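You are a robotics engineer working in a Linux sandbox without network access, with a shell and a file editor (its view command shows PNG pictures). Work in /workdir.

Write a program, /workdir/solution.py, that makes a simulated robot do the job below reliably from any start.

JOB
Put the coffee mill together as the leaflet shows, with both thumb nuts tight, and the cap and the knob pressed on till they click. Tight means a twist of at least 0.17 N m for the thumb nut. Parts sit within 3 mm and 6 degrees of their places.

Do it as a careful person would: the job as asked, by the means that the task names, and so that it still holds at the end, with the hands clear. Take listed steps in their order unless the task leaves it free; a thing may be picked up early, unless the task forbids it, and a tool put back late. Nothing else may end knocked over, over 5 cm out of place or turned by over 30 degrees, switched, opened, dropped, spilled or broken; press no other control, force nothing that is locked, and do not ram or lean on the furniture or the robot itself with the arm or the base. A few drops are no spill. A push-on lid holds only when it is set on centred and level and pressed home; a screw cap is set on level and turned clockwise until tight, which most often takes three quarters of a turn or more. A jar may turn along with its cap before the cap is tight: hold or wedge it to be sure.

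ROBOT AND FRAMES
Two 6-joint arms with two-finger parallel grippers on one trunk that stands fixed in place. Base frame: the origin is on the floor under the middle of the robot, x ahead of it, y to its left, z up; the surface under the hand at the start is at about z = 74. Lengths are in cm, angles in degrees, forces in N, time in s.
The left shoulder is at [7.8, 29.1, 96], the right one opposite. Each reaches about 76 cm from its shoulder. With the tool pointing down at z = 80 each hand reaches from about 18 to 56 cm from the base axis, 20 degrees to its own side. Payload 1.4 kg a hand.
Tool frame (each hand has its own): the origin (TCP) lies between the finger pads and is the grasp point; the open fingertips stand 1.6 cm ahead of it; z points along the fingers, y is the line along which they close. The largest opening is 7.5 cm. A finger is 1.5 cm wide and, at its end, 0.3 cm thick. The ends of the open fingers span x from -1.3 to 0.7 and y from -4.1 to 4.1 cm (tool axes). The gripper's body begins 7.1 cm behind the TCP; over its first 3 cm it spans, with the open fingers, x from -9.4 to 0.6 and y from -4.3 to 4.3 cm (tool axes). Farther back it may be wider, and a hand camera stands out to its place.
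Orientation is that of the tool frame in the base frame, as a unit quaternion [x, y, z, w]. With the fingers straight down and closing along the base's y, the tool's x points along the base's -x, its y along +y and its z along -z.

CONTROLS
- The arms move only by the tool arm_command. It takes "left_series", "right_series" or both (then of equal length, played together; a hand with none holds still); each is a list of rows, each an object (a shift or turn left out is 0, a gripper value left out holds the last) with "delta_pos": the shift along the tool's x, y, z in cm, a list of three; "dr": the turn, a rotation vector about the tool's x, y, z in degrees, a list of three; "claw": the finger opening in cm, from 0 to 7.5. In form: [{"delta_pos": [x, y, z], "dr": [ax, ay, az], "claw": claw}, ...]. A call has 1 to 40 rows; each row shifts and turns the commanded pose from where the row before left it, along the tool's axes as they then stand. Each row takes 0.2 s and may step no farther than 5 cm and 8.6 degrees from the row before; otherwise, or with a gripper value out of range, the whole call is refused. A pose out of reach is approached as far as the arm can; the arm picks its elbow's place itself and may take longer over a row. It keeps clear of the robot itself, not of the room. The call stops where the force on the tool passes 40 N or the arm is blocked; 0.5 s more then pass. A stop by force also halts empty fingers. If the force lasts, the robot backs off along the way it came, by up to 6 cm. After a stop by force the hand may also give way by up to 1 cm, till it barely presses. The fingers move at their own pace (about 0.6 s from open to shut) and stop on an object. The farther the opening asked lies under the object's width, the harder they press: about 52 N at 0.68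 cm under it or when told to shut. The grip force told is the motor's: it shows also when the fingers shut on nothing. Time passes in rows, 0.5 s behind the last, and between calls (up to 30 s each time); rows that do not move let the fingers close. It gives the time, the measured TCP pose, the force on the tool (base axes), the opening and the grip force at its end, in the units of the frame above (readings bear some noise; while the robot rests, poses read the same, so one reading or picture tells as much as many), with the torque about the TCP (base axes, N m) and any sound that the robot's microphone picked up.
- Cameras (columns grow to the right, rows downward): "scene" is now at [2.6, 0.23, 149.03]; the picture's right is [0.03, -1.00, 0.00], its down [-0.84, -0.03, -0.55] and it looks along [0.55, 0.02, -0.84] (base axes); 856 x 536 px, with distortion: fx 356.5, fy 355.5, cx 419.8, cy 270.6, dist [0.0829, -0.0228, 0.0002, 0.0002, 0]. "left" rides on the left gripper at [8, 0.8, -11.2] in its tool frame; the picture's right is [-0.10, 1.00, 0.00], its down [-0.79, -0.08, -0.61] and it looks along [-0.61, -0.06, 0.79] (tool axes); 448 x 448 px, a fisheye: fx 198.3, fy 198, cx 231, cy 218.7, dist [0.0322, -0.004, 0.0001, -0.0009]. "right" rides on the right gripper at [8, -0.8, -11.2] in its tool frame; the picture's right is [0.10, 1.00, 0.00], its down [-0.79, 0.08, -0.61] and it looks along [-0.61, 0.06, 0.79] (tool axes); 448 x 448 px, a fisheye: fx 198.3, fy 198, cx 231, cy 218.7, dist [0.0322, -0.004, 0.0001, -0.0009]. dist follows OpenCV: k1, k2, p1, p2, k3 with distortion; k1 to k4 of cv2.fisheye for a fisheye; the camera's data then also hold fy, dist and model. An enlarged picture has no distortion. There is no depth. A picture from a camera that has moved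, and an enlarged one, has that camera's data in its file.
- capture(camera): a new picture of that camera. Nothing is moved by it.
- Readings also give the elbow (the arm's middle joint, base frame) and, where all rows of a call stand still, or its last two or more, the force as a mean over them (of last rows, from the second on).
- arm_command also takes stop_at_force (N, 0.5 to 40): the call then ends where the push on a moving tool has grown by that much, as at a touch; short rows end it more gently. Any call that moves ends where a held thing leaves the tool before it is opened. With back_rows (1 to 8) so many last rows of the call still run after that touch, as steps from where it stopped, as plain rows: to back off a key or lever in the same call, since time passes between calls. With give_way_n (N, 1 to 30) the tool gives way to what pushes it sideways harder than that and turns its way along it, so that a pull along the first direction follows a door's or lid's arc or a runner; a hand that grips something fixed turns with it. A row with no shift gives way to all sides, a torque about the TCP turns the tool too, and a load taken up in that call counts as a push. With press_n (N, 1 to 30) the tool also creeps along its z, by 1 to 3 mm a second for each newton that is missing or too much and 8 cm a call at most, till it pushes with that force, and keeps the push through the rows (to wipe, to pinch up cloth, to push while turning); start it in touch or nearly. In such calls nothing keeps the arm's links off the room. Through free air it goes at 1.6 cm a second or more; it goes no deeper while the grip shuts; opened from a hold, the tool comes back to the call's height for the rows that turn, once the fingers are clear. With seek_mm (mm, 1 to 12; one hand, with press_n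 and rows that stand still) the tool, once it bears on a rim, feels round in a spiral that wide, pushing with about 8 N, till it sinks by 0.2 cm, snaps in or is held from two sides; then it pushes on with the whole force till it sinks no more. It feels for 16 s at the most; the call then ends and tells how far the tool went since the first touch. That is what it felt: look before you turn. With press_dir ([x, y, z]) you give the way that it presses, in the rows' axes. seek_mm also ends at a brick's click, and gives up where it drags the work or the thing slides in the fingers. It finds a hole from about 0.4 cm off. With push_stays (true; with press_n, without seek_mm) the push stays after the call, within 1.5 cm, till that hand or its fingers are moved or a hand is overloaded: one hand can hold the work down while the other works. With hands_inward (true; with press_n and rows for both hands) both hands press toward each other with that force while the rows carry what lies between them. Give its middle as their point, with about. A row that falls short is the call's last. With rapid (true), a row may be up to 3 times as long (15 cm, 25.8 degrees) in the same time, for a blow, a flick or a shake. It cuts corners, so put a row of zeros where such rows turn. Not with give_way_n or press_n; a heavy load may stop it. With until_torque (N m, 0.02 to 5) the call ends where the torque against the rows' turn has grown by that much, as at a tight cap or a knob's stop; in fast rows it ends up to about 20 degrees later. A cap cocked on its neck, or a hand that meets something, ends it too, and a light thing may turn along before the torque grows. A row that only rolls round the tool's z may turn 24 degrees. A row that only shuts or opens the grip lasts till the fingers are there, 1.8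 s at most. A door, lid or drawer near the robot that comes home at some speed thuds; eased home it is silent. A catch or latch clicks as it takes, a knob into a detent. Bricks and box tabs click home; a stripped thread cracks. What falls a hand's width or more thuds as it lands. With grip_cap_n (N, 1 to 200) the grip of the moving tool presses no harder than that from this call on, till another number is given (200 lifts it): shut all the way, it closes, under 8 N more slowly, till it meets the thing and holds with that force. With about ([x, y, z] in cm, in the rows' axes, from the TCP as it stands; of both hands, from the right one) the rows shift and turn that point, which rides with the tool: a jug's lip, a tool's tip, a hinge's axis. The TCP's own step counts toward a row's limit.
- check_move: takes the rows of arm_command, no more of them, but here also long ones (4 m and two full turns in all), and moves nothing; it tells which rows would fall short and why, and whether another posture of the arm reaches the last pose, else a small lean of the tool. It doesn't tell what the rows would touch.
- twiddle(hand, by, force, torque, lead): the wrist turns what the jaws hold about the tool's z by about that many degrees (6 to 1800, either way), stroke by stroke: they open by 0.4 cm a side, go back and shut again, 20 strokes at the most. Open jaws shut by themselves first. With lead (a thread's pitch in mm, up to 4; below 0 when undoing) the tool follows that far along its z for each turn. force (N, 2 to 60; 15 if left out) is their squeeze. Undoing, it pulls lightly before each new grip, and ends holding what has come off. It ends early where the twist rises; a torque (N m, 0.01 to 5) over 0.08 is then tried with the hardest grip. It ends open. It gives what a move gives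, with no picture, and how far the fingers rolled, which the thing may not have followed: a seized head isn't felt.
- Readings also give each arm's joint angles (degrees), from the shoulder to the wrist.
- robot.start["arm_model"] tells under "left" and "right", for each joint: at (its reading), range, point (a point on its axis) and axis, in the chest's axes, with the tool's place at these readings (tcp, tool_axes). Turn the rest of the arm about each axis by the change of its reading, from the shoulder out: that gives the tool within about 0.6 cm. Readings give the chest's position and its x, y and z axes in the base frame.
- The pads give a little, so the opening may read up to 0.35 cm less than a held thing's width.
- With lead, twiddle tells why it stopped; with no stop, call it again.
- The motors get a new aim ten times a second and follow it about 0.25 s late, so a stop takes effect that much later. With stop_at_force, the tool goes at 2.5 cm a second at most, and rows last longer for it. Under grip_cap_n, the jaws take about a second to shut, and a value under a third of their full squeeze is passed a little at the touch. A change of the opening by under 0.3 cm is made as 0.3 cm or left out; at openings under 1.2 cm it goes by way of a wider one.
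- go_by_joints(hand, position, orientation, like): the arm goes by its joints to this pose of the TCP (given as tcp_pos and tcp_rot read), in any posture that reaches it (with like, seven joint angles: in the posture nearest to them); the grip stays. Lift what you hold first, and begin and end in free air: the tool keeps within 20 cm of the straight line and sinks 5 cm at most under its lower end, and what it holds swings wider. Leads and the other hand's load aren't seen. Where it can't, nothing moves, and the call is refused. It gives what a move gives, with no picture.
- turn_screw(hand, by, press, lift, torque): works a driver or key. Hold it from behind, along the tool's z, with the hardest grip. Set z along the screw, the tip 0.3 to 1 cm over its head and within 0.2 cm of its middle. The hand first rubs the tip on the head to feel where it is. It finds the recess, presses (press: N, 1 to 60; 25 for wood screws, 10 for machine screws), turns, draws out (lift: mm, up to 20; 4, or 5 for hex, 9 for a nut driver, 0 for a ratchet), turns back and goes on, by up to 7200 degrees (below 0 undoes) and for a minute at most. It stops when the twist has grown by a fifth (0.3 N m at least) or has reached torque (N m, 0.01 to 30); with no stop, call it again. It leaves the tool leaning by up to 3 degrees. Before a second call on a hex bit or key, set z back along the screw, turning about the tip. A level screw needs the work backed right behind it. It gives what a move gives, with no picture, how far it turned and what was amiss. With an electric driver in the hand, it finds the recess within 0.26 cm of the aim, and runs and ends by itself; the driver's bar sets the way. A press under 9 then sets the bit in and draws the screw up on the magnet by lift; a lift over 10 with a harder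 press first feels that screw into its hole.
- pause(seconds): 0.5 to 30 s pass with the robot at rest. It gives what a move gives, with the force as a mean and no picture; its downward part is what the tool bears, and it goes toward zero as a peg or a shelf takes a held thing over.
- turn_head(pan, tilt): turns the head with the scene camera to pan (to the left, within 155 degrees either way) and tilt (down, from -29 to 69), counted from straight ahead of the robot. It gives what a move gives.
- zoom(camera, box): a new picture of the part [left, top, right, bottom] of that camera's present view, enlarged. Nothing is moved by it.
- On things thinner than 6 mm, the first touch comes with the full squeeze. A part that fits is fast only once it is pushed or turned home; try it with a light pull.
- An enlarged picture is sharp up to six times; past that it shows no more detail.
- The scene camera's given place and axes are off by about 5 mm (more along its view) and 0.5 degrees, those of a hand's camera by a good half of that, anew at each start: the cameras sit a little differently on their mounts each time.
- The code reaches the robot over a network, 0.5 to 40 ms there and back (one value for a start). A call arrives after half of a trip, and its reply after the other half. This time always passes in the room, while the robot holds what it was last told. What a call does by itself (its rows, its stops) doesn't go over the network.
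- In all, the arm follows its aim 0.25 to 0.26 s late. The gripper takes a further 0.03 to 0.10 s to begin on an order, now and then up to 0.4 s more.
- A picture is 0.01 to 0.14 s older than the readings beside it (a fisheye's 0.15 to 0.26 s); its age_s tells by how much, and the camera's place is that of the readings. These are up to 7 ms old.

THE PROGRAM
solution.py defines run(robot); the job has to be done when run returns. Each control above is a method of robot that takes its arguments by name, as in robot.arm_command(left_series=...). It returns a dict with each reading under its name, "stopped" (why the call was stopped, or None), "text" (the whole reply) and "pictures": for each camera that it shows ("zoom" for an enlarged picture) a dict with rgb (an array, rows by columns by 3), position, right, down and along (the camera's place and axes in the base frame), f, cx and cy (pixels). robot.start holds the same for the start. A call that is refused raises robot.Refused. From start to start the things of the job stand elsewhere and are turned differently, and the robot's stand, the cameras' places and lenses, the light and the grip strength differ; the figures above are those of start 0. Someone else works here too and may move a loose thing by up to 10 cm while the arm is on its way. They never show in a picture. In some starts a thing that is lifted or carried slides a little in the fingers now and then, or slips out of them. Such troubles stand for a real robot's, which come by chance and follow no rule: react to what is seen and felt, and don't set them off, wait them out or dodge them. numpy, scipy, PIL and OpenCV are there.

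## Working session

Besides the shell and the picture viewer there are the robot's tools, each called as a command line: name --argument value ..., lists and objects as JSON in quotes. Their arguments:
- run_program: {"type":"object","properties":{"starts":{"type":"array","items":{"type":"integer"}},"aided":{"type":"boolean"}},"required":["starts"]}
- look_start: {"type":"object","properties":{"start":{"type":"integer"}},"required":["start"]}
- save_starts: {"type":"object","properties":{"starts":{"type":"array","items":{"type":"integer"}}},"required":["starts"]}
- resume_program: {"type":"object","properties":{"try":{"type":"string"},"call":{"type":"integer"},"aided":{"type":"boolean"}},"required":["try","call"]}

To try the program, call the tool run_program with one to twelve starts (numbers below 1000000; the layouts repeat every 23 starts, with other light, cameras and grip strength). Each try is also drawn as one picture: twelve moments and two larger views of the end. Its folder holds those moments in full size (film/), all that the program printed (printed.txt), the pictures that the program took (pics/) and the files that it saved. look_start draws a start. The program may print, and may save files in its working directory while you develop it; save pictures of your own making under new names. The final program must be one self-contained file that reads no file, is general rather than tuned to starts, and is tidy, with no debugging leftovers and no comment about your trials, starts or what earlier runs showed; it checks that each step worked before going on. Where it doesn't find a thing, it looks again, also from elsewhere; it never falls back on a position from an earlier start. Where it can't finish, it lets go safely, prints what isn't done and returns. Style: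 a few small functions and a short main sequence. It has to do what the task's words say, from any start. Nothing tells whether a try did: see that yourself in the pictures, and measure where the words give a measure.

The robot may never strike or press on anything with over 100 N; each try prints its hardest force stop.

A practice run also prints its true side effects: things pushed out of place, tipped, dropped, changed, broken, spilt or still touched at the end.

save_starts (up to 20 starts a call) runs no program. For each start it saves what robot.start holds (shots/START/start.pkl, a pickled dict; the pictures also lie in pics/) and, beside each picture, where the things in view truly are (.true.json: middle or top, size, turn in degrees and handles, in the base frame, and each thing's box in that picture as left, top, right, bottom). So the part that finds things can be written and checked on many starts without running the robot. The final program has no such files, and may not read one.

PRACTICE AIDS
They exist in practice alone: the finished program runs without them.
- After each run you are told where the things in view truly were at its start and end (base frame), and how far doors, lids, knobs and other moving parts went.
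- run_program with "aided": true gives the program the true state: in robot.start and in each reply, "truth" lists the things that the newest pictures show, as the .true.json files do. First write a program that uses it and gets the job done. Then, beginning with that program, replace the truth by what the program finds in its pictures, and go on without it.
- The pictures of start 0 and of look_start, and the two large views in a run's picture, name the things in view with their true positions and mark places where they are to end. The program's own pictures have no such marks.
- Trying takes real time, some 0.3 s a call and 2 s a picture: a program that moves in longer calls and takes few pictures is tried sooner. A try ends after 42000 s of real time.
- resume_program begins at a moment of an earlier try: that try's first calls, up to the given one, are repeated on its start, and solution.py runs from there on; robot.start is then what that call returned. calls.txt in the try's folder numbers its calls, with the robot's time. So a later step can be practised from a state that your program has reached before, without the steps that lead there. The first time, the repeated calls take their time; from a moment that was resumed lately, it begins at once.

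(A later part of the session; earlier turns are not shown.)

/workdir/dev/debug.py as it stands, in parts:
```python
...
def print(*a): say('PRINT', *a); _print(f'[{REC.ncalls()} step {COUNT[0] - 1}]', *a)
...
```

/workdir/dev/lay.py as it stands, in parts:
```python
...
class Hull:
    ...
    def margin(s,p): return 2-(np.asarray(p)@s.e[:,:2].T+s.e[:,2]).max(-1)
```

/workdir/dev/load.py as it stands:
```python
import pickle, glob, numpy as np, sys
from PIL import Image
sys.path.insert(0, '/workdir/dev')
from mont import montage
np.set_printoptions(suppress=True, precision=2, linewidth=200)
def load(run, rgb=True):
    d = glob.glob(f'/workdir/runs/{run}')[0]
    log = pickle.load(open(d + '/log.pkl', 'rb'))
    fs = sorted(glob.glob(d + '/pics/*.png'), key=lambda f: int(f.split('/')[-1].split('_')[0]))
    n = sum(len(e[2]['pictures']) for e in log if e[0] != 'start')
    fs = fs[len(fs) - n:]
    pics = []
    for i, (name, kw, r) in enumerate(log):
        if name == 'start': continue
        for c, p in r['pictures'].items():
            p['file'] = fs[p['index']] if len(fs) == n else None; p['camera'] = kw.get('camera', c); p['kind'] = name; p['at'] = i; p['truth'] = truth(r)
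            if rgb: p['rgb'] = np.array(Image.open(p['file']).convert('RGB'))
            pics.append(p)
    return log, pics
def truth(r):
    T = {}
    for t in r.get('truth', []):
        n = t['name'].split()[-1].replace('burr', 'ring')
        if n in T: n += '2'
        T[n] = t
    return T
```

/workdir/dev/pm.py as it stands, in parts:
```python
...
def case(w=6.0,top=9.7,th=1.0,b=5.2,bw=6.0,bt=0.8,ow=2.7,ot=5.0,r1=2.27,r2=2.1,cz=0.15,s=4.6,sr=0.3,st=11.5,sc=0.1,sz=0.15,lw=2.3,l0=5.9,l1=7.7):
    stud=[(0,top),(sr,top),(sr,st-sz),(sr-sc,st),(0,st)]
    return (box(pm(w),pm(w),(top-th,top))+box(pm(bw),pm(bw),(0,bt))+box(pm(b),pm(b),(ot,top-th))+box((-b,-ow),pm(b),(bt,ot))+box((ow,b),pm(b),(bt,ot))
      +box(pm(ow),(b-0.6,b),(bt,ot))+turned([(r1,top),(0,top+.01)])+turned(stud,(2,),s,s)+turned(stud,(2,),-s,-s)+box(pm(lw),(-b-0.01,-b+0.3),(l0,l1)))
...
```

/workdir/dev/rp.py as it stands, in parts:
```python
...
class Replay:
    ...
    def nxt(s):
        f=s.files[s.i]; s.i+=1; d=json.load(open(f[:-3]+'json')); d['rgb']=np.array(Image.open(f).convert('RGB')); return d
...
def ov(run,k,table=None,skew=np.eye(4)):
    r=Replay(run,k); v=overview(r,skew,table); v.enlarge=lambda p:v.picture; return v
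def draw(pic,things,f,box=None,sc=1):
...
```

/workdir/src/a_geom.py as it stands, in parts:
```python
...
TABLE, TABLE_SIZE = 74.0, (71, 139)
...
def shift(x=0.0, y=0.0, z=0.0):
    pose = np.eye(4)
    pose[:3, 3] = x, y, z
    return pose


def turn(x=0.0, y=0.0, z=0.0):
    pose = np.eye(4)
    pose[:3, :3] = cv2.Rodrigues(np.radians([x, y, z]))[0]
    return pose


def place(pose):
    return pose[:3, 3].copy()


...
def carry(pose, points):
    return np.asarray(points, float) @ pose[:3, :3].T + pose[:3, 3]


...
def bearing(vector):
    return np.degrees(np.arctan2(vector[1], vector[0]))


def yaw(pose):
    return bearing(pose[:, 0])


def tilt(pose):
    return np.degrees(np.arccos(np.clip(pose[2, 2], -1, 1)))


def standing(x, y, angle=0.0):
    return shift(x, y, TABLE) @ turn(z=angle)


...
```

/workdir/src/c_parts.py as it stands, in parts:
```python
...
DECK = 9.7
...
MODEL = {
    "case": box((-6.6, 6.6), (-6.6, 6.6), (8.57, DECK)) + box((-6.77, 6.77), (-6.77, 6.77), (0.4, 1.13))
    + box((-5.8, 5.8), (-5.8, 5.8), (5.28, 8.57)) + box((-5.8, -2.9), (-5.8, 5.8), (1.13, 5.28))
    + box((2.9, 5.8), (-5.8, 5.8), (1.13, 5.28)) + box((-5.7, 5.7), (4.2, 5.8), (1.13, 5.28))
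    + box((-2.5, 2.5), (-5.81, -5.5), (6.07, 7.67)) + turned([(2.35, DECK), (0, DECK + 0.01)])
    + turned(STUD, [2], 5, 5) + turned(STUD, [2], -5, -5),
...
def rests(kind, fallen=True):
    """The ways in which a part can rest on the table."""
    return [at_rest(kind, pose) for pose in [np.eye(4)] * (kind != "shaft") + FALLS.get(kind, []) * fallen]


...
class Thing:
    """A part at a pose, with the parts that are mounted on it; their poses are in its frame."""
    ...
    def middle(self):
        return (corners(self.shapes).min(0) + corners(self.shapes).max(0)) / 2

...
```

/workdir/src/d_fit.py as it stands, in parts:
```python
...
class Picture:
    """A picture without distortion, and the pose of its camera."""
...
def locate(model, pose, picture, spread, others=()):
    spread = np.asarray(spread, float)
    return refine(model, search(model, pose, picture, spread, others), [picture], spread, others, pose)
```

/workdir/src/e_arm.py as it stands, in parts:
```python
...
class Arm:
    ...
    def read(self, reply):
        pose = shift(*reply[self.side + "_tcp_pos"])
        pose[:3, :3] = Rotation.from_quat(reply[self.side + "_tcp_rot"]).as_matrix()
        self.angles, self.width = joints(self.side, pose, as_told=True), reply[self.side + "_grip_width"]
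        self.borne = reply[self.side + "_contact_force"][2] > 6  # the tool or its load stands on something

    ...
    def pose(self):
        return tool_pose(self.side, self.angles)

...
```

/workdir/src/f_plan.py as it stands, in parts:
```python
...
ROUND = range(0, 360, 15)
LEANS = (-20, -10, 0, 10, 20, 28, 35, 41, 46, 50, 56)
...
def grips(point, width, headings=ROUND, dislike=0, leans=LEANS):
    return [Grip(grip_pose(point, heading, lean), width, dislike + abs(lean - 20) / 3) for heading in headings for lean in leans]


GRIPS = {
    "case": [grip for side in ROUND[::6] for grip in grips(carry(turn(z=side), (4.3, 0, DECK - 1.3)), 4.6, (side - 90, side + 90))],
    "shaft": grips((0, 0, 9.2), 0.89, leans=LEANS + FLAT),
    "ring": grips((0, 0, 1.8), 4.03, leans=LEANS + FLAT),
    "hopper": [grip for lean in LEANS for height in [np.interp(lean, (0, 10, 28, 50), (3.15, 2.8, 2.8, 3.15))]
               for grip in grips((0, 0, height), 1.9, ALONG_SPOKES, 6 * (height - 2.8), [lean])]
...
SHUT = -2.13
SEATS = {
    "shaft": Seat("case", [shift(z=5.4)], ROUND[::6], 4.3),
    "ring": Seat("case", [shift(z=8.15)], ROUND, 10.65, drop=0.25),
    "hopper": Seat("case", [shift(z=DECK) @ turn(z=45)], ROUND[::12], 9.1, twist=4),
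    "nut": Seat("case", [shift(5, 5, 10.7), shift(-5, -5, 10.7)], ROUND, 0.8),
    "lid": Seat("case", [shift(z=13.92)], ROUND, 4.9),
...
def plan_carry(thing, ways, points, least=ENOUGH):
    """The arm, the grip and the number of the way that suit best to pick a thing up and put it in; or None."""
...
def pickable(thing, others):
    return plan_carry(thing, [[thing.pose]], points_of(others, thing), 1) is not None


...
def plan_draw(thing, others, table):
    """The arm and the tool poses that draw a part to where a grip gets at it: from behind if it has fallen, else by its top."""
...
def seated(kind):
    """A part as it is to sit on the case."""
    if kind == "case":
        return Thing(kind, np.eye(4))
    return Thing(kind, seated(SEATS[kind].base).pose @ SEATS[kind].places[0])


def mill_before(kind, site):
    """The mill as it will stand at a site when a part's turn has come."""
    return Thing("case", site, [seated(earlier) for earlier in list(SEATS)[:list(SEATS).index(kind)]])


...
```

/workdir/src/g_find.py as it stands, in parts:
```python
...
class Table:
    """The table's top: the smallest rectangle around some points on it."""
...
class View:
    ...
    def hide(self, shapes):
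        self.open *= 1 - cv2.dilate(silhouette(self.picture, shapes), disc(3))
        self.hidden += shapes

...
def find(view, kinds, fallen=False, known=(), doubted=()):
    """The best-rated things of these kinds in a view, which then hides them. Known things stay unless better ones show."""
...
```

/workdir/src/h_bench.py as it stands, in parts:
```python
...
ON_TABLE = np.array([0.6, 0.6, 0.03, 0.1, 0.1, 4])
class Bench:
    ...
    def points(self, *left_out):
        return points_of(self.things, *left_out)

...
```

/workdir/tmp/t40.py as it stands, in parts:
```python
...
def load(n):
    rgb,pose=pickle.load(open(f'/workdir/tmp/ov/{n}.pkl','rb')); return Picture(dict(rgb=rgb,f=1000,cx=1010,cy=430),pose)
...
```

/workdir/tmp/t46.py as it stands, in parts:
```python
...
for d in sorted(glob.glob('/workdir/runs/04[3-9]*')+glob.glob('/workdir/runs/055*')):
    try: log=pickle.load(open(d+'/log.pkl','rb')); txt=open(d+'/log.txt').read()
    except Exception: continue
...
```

View /workdir/tmp/m.png

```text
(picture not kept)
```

```bash
cd /workdir; for f in runs/0[4-6]*/log.txt; do grep -B3 "is not where it should be\|has slid" $f | grep -v "^--" | awk -v f=$f '/see_load|watch|check_seated/{l=$0} /PRINT/{print f, substr(l,1,90)}'; done | sed 's/runs\///; s/\/log.txt//' | cut -c1-130; echo; echo slides; for f in runs/0[4-6]*/log.txt; do grep see_load $f | tr -d '[]' | awk -v f=$f '{ if ($9<-0.35) print f,$0}'; done | sed 's/runs\///; s/\/log.txt//' | cut -c1-120; ls runs/0[4-6]*/log.txt | wc -l
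```

```text
040_start208 [54 170s]   watch r nut 0.44 [ 5.44 -3.12  2.78 -2.76 -4.89 -0.87] [-0.1, 0.3, -0.2, 3.7, 
041_start211 [191 597s]   watch r hopper 0.41 [-0.10 -0.51  0.28 -5.57 -1.44 -2.44] [-0.1, 0.1, 1.1, -1
041_start211 [344 1187s]   watch r hopper 0.45 [ 0.31 -0.14  0.03 -5.91 -2.80  2.29] [-0.1, 0.1, 1.2, -
043_start101 [356 864s]   watch r case 0.42 [-3.73  3.08  0.04 -0.63  1.06  4.98] [0.0, 0.4, -0.0, -1.7
043_start300 [239 702s]   see_load l hopper 0.26 [-0.44  1.07 -1.49 13.42 -0.70  2.70] 
043_start300 [242 705s]   see_load l hopper 0.30 [-0.50  1.54 -1.29 14.18 -2.58  2.05] 
043_start300 [242 705s]   see_load l hopper 0.30 [-0.50  1.54 -1.29 14.18 -2.58  2.05] 
043_start300 [270 801s]   watch l case 0.43 [ 0.09  0.09  0.12 -0.02 -0.44  0.10] [0.2, 0.7, 0.7, -4.6,
043_start300 [273 805s]   see_load l hopper 0.12 [ 0.78 -0.64 -0.46 -0.97 -3.58  1.74] 
043_start300 [338 1017s]   watch l nut 0.27 [ 3.45 -0.50  0.73  0.63 -0.66  0.20] [0.2, 0.7, 0.7, -4.6,
043_start300 [382 1135s]   check_seated l lid 0.11 [ 0.32  0.23  0.45 -0.93  0.66 -0.03] 
043_start300 [612 1886s]   watch l case 0.41 [-0.19  0.09  0.13  0.20  0.45  0.33] [0.4, 0.5, 1.2, -4.4
043_start300 [644 1980s]   watch l case 0.40 [-0.12  0.13  0.12  0.25  0.30 -0.21] [0.4, 0.4, 1.2, -4.3
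043_start300 [673 2072s]   watch l case 0.44 [-0.20  0.03  0.22  1.45  0.76  0.34] [0.4, 0.3, 1.2, -4.2
043_start300 [702 2166s]   watch l case 0.43 [-0.16  0.01  0.17  0.88  0.29  0.29] [0.4, 0.3, 1.2, -4.2
043_start300 [732 2256s]   watch l case 0.41 [-0.13  0.09  0.07  0.45  0.38  0.07] [0.4, 0.3, 1.3, -4.1
043_start300 [762 2350s]   watch l case 0.42 [-0.23  0.09  0.17  2.17  0.94  0.80] [0.4, 0.2, 1.3, -4.1
043_start300 [762 2350s]   watch l case 0.42 [-0.23  0.09  0.17  2.17  0.94  0.80] [0.4, 0.2, 1.3, -4.1
043_start300 [765 2352s]   watch l case 0.43 [-0.21  0.05  0.19  2.14  0.99  0.87] [0.4, 0.2, 1.3, -4.1
043_start300 [768 2355s]   watch l case 0.43 [-0.18  0.07  0.16  1.79  0.72  0.76] [0.4, 0.2, 1.3, -4.1
043_start300 [847 2607s]   check_seated r crank 0.16 [ 0.14  0.17 -0.27 -3.52 10.58  2.54] 
043_start300 [933 2900s]   check_seated r crank 0.17 [ 0.16  0.04 -0.42 -9.88  5.83  4.13] 
043_start300 [1047 3296s]   check_seated r cap 0.32 [ 1.15  0.08 -0.44  0.64  1.02  0.03] 
043_start303 [37 100s]   watch r knob 0.06 [ 4.59  2.81  0.97  0.30  1.33 -0.48] [-0.3, -0.1, 0.0, -1.5
043_start303 [547 1806s]   check_seated l lid 0.25 [-0.63  1.08 -0.64 -0.21 -2.99  0.37] 
043_start303 [788 2610s]   check_seated r spacer 0.13 [ 0.63 -0.42  0.37 -0.21 -1.13 -0.02] 
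043_start303 [985 3234s]   check_seated r cap 0.43 [ 0.71 -0.33 -0.56 -1.93 -0.76 -0.00] 
045_start101 [173 480s]   watch r hopper 0.20 [ 9.53  0.78  0.65 -1.62  2.39  9.24] [0.2, 0.1, 0.1, -1.
046_start415 [69 213s]   watch r nut 0.25 [ 2.20  8.53  0.64 -0.08 -0.01  0.01] [0.1, 0.3, -0.2, 3.7, -
048_start117 [192 531s]   watch l nut 0.12 [-0.59  0.60  1.11  0.00 -1.84 -0.18] [0.8, 0.6, 0.2, 0.7, 3
048_start118 [215 594s]   watch l nut 0.11 [ 0.63  0.87  1.01  1.02 -0.16  0.03] [0.1, 0.2, 0.3, -1.7, 
049_start507 [194 508s]   see_load l hopper 0.83 [ 0.01  0.01 -0.55  0.02 -0.08  0.28] 
049_start509 [147 408s]   watch r hopper 0.16 [ 10.87   0.28   1.40  -1.95  -0.83 -13.33] [-0.0, 0.2, -
049_start509 [169 489s]   see_load r hopper 0.85 [-0.01 -0.00 -0.54  0.07  0.06 -0.03] 
049_start515 [191 534s]   see_load r hopper 0.89 [ 0.00  0.01 -0.56 -0.06 -0.05 -0.28] 
055_start38 [495 1163s]   watch l spacer 0.40 [-4.29  0.54  0.35  0.09  0.15 -2.20] [0.7, 0.2, 0.6, 1.
055_start607 [192 533s]   see_load r hopper 0.89 [-0.10 -0.12 -0.45 -0.41 -0.23 -7.56] 
055_start644 [45 114s]   see_load l drawer 0.49 [ 0.02 -0.33 -0.26 14.88 -0.90  0.02] 
055_start652 [144 376s]   see_load l hopper 0.89 [ 0.00 -0.00 -0.44 -0.02 -0.17  0.68] 
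059_start710 
059_start710 [172 454s]   see_load l hopper 0.85 [-0.04  0.07 -0.71 -0.11  0.23  0.62] 

slides
040_start208 123 417s   see_load r shaft 0.74 -0.01  0.15 -0.36 -2.35 -1.33  0.01 
040_start211 72 200s   see_load r shaft 0.77  0.03  0.02 -0.44 -2.52  0.93 -0.06 
040_start213 110 330s   see_load r shaft 0.44  0.16  1.35 -0.59  1.08  8.40  3.98 
041_start101 106 283s   see_load r hopper 0.86  0.01  0.09 -0.39  1.63 -0.28 -1.93 
041_start213 72 193s   see_load r shaft 0.75  0.03  0.07 -1.60  0.35 -0.70  0.92 
043_start101 56 133s   see_load r shaft 0.78 -0.02 -0.15 -2.79  0.47 -0.37 10.33 
043_start300 200 564s   see_load l hopper 0.80  0.03 -0.08 -0.58 -0.10 -0.08  2.78 
043_start300 239 702s   see_load l hopper 0.26 -0.44  1.07 -1.49 13.42 -0.70  2.70 
043_start300 242 705s   see_load l hopper 0.30 -0.50  1.54 -1.29 14.18 -2.58  2.05 
043_start300 273 805s   see_load l hopper 0.12  0.78 -0.64 -0.46 -0.97 -3.58  1.74 
043_start302 197 587s   see_load r hopper 0.90  0.02  0.04 -0.56  0.86 -0.34 -0.88 
045_start101 214 605s   see_load r hopper 0.88  0.02  0.03 -0.62  0.24 -0.13 -0.31 
046_start400 137 397s   see_load l drawer 0.82 -0.25  0.20 -0.42  4.05  4.53 -0.08 
046_start401 144 370s   see_load l drawer 0.67  0.11 -0.26 -0.36  2.26  1.45 -0.22 
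047_start400 84 234s   see_load r hopper 0.85  0.00 -0.07 -0.58 -1.36 -0.13 -1.03 
047_start401 163 424s   see_load l drawer 0.67  0.07  0.11 -0.40 -0.37 -0.08  0.41 
048_start117 58 151s   see_load r shaft 0.75 -0.34 -0.08 -1.45  0.73  0.05  4.26 
048_start117 166 471s   see_load l hopper 0.85 -0.03  0.03 -0.54  0.27  0.43  2.04 
048_start117 736 1819s   see_load r drawer 0.71 -0.07 -0.32 -1.49 -1.00 -0.78  0.82 
048_start117 758 1882s   see_load l drawer 0.68  0.01  0.02 -0.36  2.66  2.30 -0.28 
049_start507 194 508s   see_load l hopper 0.83  0.01  0.01 -0.55  0.02 -0.08  0.28 
049_start509 169 489s   see_load r hopper 0.85 -0.01 -0.00 -0.54  0.07  0.06 -0.03 
049_start515 191 534s   see_load r hopper 0.89  0.00  0.01 -0.56 -0.06 -0.05 -0.28 
055_start607 192 533s   see_load r hopper 0.89 -0.10 -0.12 -0.45 -0.41 -0.23 -7.56 
055_start614 100 241s   see_load r ring 0.92 -0.21 -0.10 -0.71 -2.15  4.16 -0.02 
055_start652 144 376s   see_load l hopper 0.89  0.00 -0.00 -0.44 -0.02 -0.17  0.68 
057_start620 126 354s   see_load r ring 0.83  0.03 -0.05 -0.48 -1.58  1.02  0.03 
057_start620 475 1113s   see_load l lid 0.78  0.01 -0.01 -0.38  0.15 -0.29 -0.01 
057_start620 523 1223s   see_load r crank 0.86 -0.01 -0.12 -0.75 -3.40 -0.88 -0.71 
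057_start631 72 198s   see_load r shaft 0.70 -0.02 -0.07 -0.46 -0.30  0.25 -3.91 
057_start635 555 1275s   see_load r drawer 0.77  0.03 -0.04 -0.39 -0.31 -0.03 -0.36 
059_start710 172 454s   see_load l hopper 0.85 -0.04  0.07 -0.71 -0.11  0.23  0.62 
059_start713 73 182s   see_load r shaft 0.82 -0.16 -0.04 -1.38  0.98 -1.42  5.56 
79
```

```bash
cd /workdir && for f in runs/0[4-6]*/printed.txt; do grep -h "Trouble" $f | sed 's/.*Trouble: //' | sort -u; done | sort | uniq -c | sort -rn | head -40; ls -d runs/0[4-6]* | wc -l
```

```text
      9 the hopper does not go on
      7 the nut is not where it should be
      7 the hopper has slid in the fingers
      6 the nut slipped out of the fingers
      6 the fingers lost the case
      5 the drawer does not go on
      5 the crank slipped out of the fingers
      4 the spacer is not where it should be
      4 the hopper is not where it should be
      4 the hand did not get to its place
      4 the cap did not click
      3 the shaft is nowhere to be seen
      3 the nut is nowhere to be seen
      3 the lid is not where it should be
      3 the hopper slipped out of the fingers
      3 the fingers did not close on the drawer
      3 the cap is not where it should be
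      2 the shaft does not go on
      2 the ring has been moved
      2 the nut does not follow the fingers
      2 the lid is nowhere to be seen
      2 the lid has been moved
      2 the knob is nowhere to be seen
      2 the hopper is nowhere to be seen
      2 the drawer is not where it should be
      2 the drawer has been moved
      2 the case is not where it should be
      2 the cap is nowhere to be seen
      1 the spacer is nowhere to be seen
      1 the spacer has been moved
      1 the shaft slipped out of the fingers
      1 the shaft is not where it should be
      1 the ring slipped out of the fingers
      1 the ring is nowhere to be seen
      1 the nut has been moved
      1 the nut does not sit right
      1 the nut does not go on
      1 the lid slipped out of the fingers
      1 the left arm met something on its way
      1 the knob is not where it should be
113
```

```bash
cd /workdir && cat dev/lay.py dev/fake.py; nproc; free -g | head -2
```

```text
import sys,glob,time,json
sys.path.insert(0,'/workdir/dev')
from load import *
for f in sorted(glob.glob('/workdir/src/[a-z]_*.py')): exec(compile(open(f).read(),f,'exec'))
def true_pose(n, t):
    T = shift(*t['centre'][:2], t['foot_top_z'][0]) @ turn(z=t['yaw'])
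    return T @ shift(-4.2) if n == 'crank' else T @ turn(z=45) if n == 'hopper' else T
def layout(s):
    log,pics=load(f'005_start{s}' if s else '010_start0',False); T={}
    for e in (log if s else log[:6]): T.update(truth(e[2]))
    if 'holder' not in T: T['holder']=dict(T['shaft'],foot_top_z=[74,76])
    return [Thing(n.strip('2'),true_pose(n.strip('2'),t)) for n,t in T.items() if n!='leaflet']
class Hull:
    def __init__(s,things,wide=False): s.e=ConvexHull(np.vstack([t.points[:,:2] for t in things]+[[(33,-45),(33,35),(60,-45),(60,35)]]*wide)).equations
    def margin(s,p): return 2-(np.asarray(p)@s.e[:,:2].T+s.e[:,2]).max(-1)
# offline dry run of the whole program on a kinematic robot
from lay import *
import lay, collections
LEAF={0:(74,-2,19),1:(75.3,4.3,6),2:(75.5,1.6,7.5),3:(70.4,-15.7,-38),4:(68.9,-16.8,-1),5:(66,-26,-6),6:(71.3,-8.2,0),7:(70,4,8),8:(69.7,13.1,-5.6),9:(58.2,-34.9,-35),10:(70,20,3),11:(66,-1,5),12:(68,0,0)}
START=pickle.load(open(glob.glob('/workdir/shots/*/start.pkl')[0],'rb'))
class Fake:
    class Refused(Exception): pass
    def __init__(s):
        s.start=START; s.t=0; s.calls=0; s.pics=0; s.P={}; s.w={}
        for side in SHOULDER:
            P=shift(*START[side+'_tcp_pos']); P[:3,:3]=Rotation.from_quat(START[side+'_tcp_rot']).as_matrix(); s.P[side]=P; s.w[side]=7.5
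        s.strokes=0; s.notes=[]
    def go_by_joints(s,**kw): raise s.Refused
    def arm_command(s,**kw):
        side='left' if 'left_series' in kw else 'right'; s.calls+=1
        fr=sys._getframe(); names={}
        while fr: names[fr.f_code.co_name]=fr; fr=fr.f_back
        for r in kw[side+'_series']:
            assert norm(r.get('delta_pos',0))<=5 and norm(r.get('dr',0))<=8.6
            s.P[side]=s.P[side]@shift(*r.get('delta_pos',(0,0,0)))@turn(*r.get('dr',(0,0,0))); s.t+=.2
            q=joints(side,s.P[side])
            if min((q-LOWEST).min(),(HIGHEST-q).min())<-.5: s.notes.append(('limit',q.round().tolist(),list(names)[1:5]))
            if 'claw' in r:
                s.t+=.4; s.w[side]=2.7 if r['claw']==4.5 else r['claw']
                if r['claw']==0: s.w[side]=names['pick_up'].f_locals['grip'].width-.15 if 'pick_up' in names else 4.3 if 'press_knob' in names or 'slide_case' in names else 2.13
        s.t+=.5; rep=dict(text='heard: snap',stopped=None)
        if 'screw_down' not in names: s.strokes=0
        else: s.strokes=(10.7-names['screw_down'].f_locals['nut'].pose[2,3])*3600
        for d in SHOULDER: rep.update({d+'_tcp_pos':place(s.P[d]),d+'_tcp_rot':Rotation.from_matrix(s.P[d][:3,:3]).as_quat(),d+'_grip_width':s.w[d],d+'_contact_force':[0,0,0],d+'_wrist_torque':[0,0,.4*(s.strokes>2200)]})
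        return rep
def see(self,thing,*a): self.robot.pics+=1; return Fit(thing.pose,1,100,np.zeros((6,6)))
lay.STIFFNESS=STIFFNESS*1e3; Arm.see=see; Arm.find_fingers=lambda s:None; Arm.picture=lambda *a:None; lay.face_case=lambda *a:None
def jitter(th,seed,TAB):
    rg=np.random.default_rng(seed); tab=Hull([t for t in th if t.kind!='leaflet'])
    for t in th:
        if t.kind in('leaflet','shaft'): continue
        oth=KDTree(points_of([o for o in th if o.kind!='shaft'],t)[:,:2]); r=3 if t.kind=='case' else 5 if t.kind=='holder' else 9
        for _ in range(60):
            P=standing(*(place(t.pose)[:2]+rg.normal(0,r,2)),rg.uniform(0,360)); pts=carry(P,SURFACE[t.kind])[:,:2]
            if tab.margin(pts).min()>0 and TAB.margin(pts).min()>1 and oth.query(pts)[0].min()>3.5: t.pose=P; break
    [t for t in th if t.kind=='shaft'][0].pose=shift(z=1)@[t for t in th if t.kind=='holder'][0].pose
def dry(s,seed=0,verbose=True):
    TB=pickle.load(open('/workdir/dev/tables.pkl','rb'))[s]; th=layout(s)+[Thing('leaflet',TB[1])]; tab=Table.__new__(Table); tab.sides=TB[0]; R=Fake(); log=[]
    if seed: jitter(th,seed*100+s,tab)
    def survey(b):
        b.park()
        if b.mill:
            if sys._getframe(1).f_code.co_name=='draw_closer':
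                t=[x for x in b.loose if alike(x,b.doubted[-1])][0]; t.pose=shift(*carry(turn(z=outward(nearer(place(t.pose)),place(t.pose))),(-7,0,0)))@t.pose; log.append('DRAW')
            return
        b.mill=[t for t in th if t.kind=='case'][0]; b.fixed=[t for t in th if t.kind in('holder','leaflet')]; b.loose=[t for t in th if t.kind in SEATS]; b.table=tab; R.b=b
    lay.survey=survey; pu,pd,ps=pick_up,put_down,plan_slide
    def pu2(b,a,t,g,*x): log.append(a.side[0].upper()+t.kind+('*' if g.dislike>=25 else '')); pu(b,a,t,g,*x)
    def pd2(b,a,sp): log[-1]+='>'; pd(b,a,sp)
    def ps2(*a): r=ps(*a); log.append(r[0][0].upper()+'slide'); return r
    lay.pick_up,lay.put_down,lay.plan_slide=pu2,pd2,ps2; t=time.time()
    lay.print=lambda *a: log.append('!!'+' '.join(map(str,a))[:70])
    f0=fit; rg=np.random.default_rng(s+100*seed); done=set()
    def f2(b,kind,*a):
        if len(sys.argv)>3 and kind in FALLS and kind not in done and (kind!='nut' or b.mill.count('nut')):
            done.add(kind); t=[t for t in b.loose if t.kind==kind][0]; oth=KDTree(b.points(t)[:,:2])
            while 1:
                P=standing(*(place(t.pose)[:2]+rg.uniform()*gap(t.pose,b.mill.pose)[:2]+rg.normal(0,4,2)),rg.uniform(0,360))@at_rest(kind,FALLS[kind][rg.integers(len(FALLS[kind]))]); pts=carry(P,SURFACE[kind])[:,:2]
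                if tab.margin(pts).min()>0 and oth.query(pts)[0].min()>1.5: t.pose=P; break
            log.append(f'({P[0,3]:.0f},{P[1,3]:.0f},{bearing(P[:,2]):.0f})')
            try: return f0(b,kind,*a)
            except Trouble as e:
                log.append('FAIL '+str(e)[:22]); b.loose=[x for x in b.loose if x is not t]; b.mill.parts.append(seated(kind)); [x.hold(None) for x in b.arms.values()]; return
        f0(b,kind,*a)
    S0=STEPS; lay.STEPS=[(n,f2 if f is f0 else f,*a) for n,f,*a in S0 if (len(sys.argv)<4 or f is not tighten) and f is not check_crank]
    run(R); lay.STEPS=S0; m=R.b.mill.pose
    lay.pick_up,lay.put_down,lay.plan_slide=pu,pd,ps
    print(s,seed,place(m)[:2].round(),round(yaw(m)),' '.join(log),f'| sim {R.t:.0f} calls {R.calls} pics {R.pics} cpu {time.time()-t:.0f} MB {__import__("resource").getrusage(0).ru_maxrss//1000}',R.notes[:1],flush=True)
    return R
if __name__=='__main__':
    for seed in eval(sys.argv[2]):
        for s in eval(sys.argv[1]): dry(s,seed)
2
               total        used        free      shared  buff/cache   available
Mem:               3           0           3           0           0           3
```

```bash
cd /workdir && cat > tmp/t60.py <<'EOF'
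import sys; sys.path.insert(0,'/workdir/dev')
from lay import *
TB=pickle.load(open('/workdir/dev/tables.pkl','rb'))[0]; tab=Table.__new__(Table); tab.sides=TB[0]
SITES=[(50,0,-139),(41.6,1.6,20),(35.7,4.6,31),(47.4,-6.2,-128),(46,-2.5,11),(47.2,4.4,-142),(37.7,-14.4,-9),(35.5,-10,170)]
if len(sys.argv)>3: exec(open(sys.argv[3]).read())
for kind in sys.argv[1].split(','):
    rg=np.random.default_rng(1); res=[]; t0=time.time()
    for n in range(int(sys.argv[2])):
        site=standing(*SITES[n%len(SITES)]); mill=mill_before(kind,site); oth=KDTree(Thing('case',site).points[:,:2])
        while 1:
            t=Thing(kind,standing(*(place(site)[:2]+rg.uniform(-20,20,2)),rg.uniform(0,360))); g=oth.query(t.points[:,:2])[0].min()
            if 1<g<5 and tab.margin(t.points[:,:2]).min()>0: break
        r='pick' if pickable(t,[mill]) else None
        if not r:
            try: plan_draw(t,[mill],tab); r='draw'
            except Trouble: r='FAIL'
        res.append(r)
        if r=='FAIL' and len(sys.argv)>4: print('   ',SITES[n%len(SITES)],place(t.pose)[:2].round(),round(yaw(t.pose)),round(g,1))
    print(kind,Counter(res),round(time.time()-t0),flush=True)
EOF
(timeout 550 python tmp/t60.py drawer,hopper,lid,crank 48 > tmp/o1.txt &  timeout 550 python tmp/t60.py nut,spacer,cap,knob,ring 48 > tmp/o2.txt; wait); cat tmp/o1.txt tmp/o2.txt
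```

```text
drawer Counter({'pick': 41, 'draw': 4, 'FAIL': 3}) 5
hopper Counter({'pick': 48}) 1
lid Counter({'pick': 48}) 2
crank Counter({'pick': 47, 'FAIL': 1}) 3
nut Counter({'pick': 47, 'FAIL': 1}) 7
spacer Counter({'pick': 45, 'draw': 2, 'FAIL': 1}) 9
cap Counter({'pick': 43, 'draw': 4, 'FAIL': 1}) 13
knob Counter({'pick': 45, 'draw': 2, 'FAIL': 1}) 8
ring Counter({'pick': 47, 'draw': 1}) 4
```

```bash
cd /workdir && cat > tmp/g1.py <<'EOF'
GRIPS["drawer"] += [grip for x in (-2.58, 2.58) for grip in grips((x, 1, 2), 0.33, (90, 270), 25, LEANS[:-1])]
EOF
cat > tmp/g2.py <<'EOF'
GRIPS["drawer"] += [grip for x in (-2.58, 2.58) for y, heading in ((1,90),(1,270),(4,90),(-2,270)) for grip in grips((x, y, 2), 0.33, [heading], 25, LEANS[:-1])]
EOF
echo > tmp/g0.py
(timeout 550 python tmp/t60.py drawer 200 tmp/g0.py > tmp/o1.txt &  timeout 550 python tmp/t60.py drawer 200 tmp/g1.py > tmp/o2.txt; wait;  timeout 550 python tmp/t60.py drawer 200 tmp/g2.py v >> tmp/o2.txt); cat tmp/o1.txt tmp/o2.txt
cat > tmp/t61.py <<'EOF'
import sys; sys.path.insert(0,'/workdir/dev')
from lay import *
for g in 'g0','g1','g2':
    G=list(GRIPS['drawer']); exec(open(f'/workdir/tmp/{g}.py').read())
    t=Thing('drawer',standing(46.2,13.2,101)); print(g,plan_carry(t,[[t.pose]],mill_before('drawer',standing(35.7,4.6,31)).points,1) is not None); GRIPS['drawer']=G
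EOF
python tmp/t61.py
```

```text
drawer Counter({'pick': 171, 'draw': 21, 'FAIL': 8}) 15
drawer Counter({'pick': 181, 'draw': 14, 'FAIL': 5}) 13
    (46, -2.5, 11) [63. -2.] 109 3.2
    (46, -2.5, 11) [62. -6.] 95 1.8
    (50, 0, -139) [65.  6.] -172 3.4
    (47.2, 4.4, -142) [63.  3.] 17 3.1
    (50, 0, -139) [ 62. -10.] 31 2.5
drawer Counter({'pick': 183, 'draw': 12, 'FAIL': 5}) 12
g0 False
g1 True
g2 True
```

```bash
cd /workdir; cat > tmp/t62.py <<'EOF'
from rp import *
run='062_start802'
v=ov(run,156); case=find(v,['case'])[0]; print(place(case.pose),yaw(case.pose))
r=Replay(run,163); pic=Picture(r.nxt())
print(pic.size)
v.hide(case.shapes)
rest=rests('shaft')[0]
# true-ish pose
best=max((locate(MODEL['shaft'],shift(52.8,8.6,TABLE+DECK)@turn(z=a)@rest,pic,[.5,.5,.2,2,2,10],v.hidden) for a in range(0,360,30)),key=lambda f:f.share)
t=Thing('shaft',best.pose); print('true',best.share,best.count,t.middle,tilt(t.pose),bearing(t.pose[:,2]),carry(inv(case.pose),t.middle))
out=4.3
spots=carry(case.pose,[(x,y,DECK) for x,y in itertools.product((-out,0,out),repeat=2) if x or y])
t0=time.time()
fits=sorted((locate(MODEL['shaft'],shift(*s)@turn(z=a)@rest,pic,[out/3.5,out/3.5,.02,.1,.1,10],v.hidden) for s in spots for a in ROUND[::2]),key=lambda f:-f.share)
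for f in fits[:5]: print(round(f.share,2),f.count,Thing('shaft',f.pose).middle.round(1),round(bearing(f.pose[:,2])))
print(time.time()-t0)
draw(pic,[t,Thing('shaft',fits[0].pose)],'/workdir/tmp/m.png')
EOF
cd dev && PYTHONPATH=. python ../tmp/t62.py
```

```text
Traceback (most recent call last):
  File "/workdir/dev/../tmp/t62.py", line 1, in <module>
    from rp import *
  File "/workdir/dev/rp.py", line 3, in <module>
    from lay import *
  File "/workdir/dev/lay.py", line 4, in <module>
    for f in sorted(glob.glob('/workdir/src/[a-z]_*.py')): exec(compile(open(f).read(),f,'exec'))
                                                           ~~~~^^^^^^^^^^^^^^^^^^^^^^^^^^^^^^^^^^
  File "/workdir/src/a_geom.py", line 14, in <module>
    import cv2
ModuleNotFoundError: No module named 'cv2'
```

```bash
cd /workdir && sed -i "1s/.*/import sys; sys.path.insert(0,'\/workdir\/dev')\nfrom rp import */" tmp/t62.py && python tmp/t62.py
```

```text
[46.74  8.56 73.61] 38.94463162757424
[856 537]
true 0.6859974100511977 254 [54.02  9.5  84.31] 99.92967119272173 68.26469631934094 [ 6.28 -3.84 10.69]
0.59 257 [53.9  9.7 84.6] 71
0.58 257 [53.9  9.7 84.6] 71
0.57 257 [53.9  9.7 84.6] 71
0.37 226 [53.4 11.  84.6] -87
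0.37 226 [53.4 10.7 84.6] -87
25.54539704322815
```

```bash
cd /workdir && cat > tmp/t63.py <<'EOF'
import sys; sys.path.insert(0,'/workdir/dev')
from rp import *
TRUE={797:(50,.1,-139,5),798:(41.6,1.6,20,-1),800:(47.4,-6.2,-128,0),801:(46,-2.5,11,0),803:(47.2,4.4,-142,0),804:(37.7,-14.4,-9,1),805:(39.8,1.7,18,0),806:(49.5,1.5,-139,-1)}
for s,(x,y,a,off) in TRUE.items():
    run=f'062_start{s}'; r=Replay(run,0); r.i=len(r.files)-1
    while 'zoom' not in r.files[r.i]: r.i-=1
    f=r.files[r.i]; pic=Picture(r.nxt())
    parts=[seated(k) for k in SEATS]; parts[3]=Thing('nut',shift(5,5,10.06)); parts.append(Thing('nut',shift(-5,-5,10.06))); parts[9].pose=shift(0,SHUT,1.13)
    crank,knob=parts[6],parts[8]; D=crank.pose@turn(y=4.5)@inv(crank.pose); crank.pose=D@crank.pose; knob.pose=D@shift(z=-.2)@knob.pose
    body=Thing('case',standing(x,y,a),[p for p in parts if p not in(crank,knob)])
    body.pose=locate(body.model,body.pose,pic,[1,1,.3,.2,.2,2]).pose
    body.pose=locate(body.model,body.pose,pic,ON_TABLE+[0,0,.3,.2,.2,0]).pose
    fits=[locate(crank.shapes+knob.shapes,body.pose@turn(z=an),pic,[.1,.1,.1,.2,.2,5],body.shapes) for an in (-15,0,15)]
    seen=max(fits,key=lambda f:f.share)
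    print(s,os.path.basename(f),'true',off,'seen',round(yaw(inv(body.pose)@seen.pose),1),round(seen.share,2),'case',round(yaw(body.pose),1))
    if s==797: draw(pic,[body,Thing('case',seen.pose,[crank,knob])],'/workdir/tmp/m.png')
EOF
python tmp/t63.py; tail -32 runs/062_start797/calls.txt | awk '{printf "%s %s %s | ", $1,$2,$4} END{print ""}'
```

```text
797 780_zoom.png true 5 seen 3.3 0.8 case -138.7
798 769_zoom.png true -1 seen -1.5 0.79 case 20.2
800 763_zoom.png true 0 seen -0.6 0.91 case -127.2
801 783_zoom.png true 0 seen 0.4 0.84 case 11.0
803 766_zoom.png true 0 seen -0.2 0.92 case -142.7
804 767_zoom.png true 1 seen 1.0 0.82 case -9.0
805 720_zoom.png true 0 seen 0.0 0.8 case 17.8
806 824_zoom.png true -1 seen -1.5 0.88 case -139.3
692 1681.3 arm_command | 693 1684.0 arm_command | 694 1686.8 arm_command | 695 1689.5 arm_command | 696 1692.3 arm_command | 697 1694.8 arm_command | 698 1696.2 arm_command | 699 1699.3 arm_command | 700 1699.4 zoom | 701 1702.6 arm_command | 702 1702.7 zoom | 703 1705.6 arm_command | 704 1705.7 zoom | 705 1708.6 arm_command | 706 1713.3 arm_command | 707 1715.5 arm_command | 708 1717.6 arm_command | 709 1720.9 arm_command | 710 1720.9 zoom | 711 1723.5 arm_command | 712 1723.5 zoom | 713 1724.0 zoom | 714 1730.7 arm_command | 715 1731.7 turn_head | 716 1731.7 capture | 717 1731.8 zoom | 718 1731.8 zoom | 719 1731.9 zoom | 720 1732.0 zoom | 721 1732.0 zoom | 722 1732.1 zoom | 723 1732.5 zoom | 
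```

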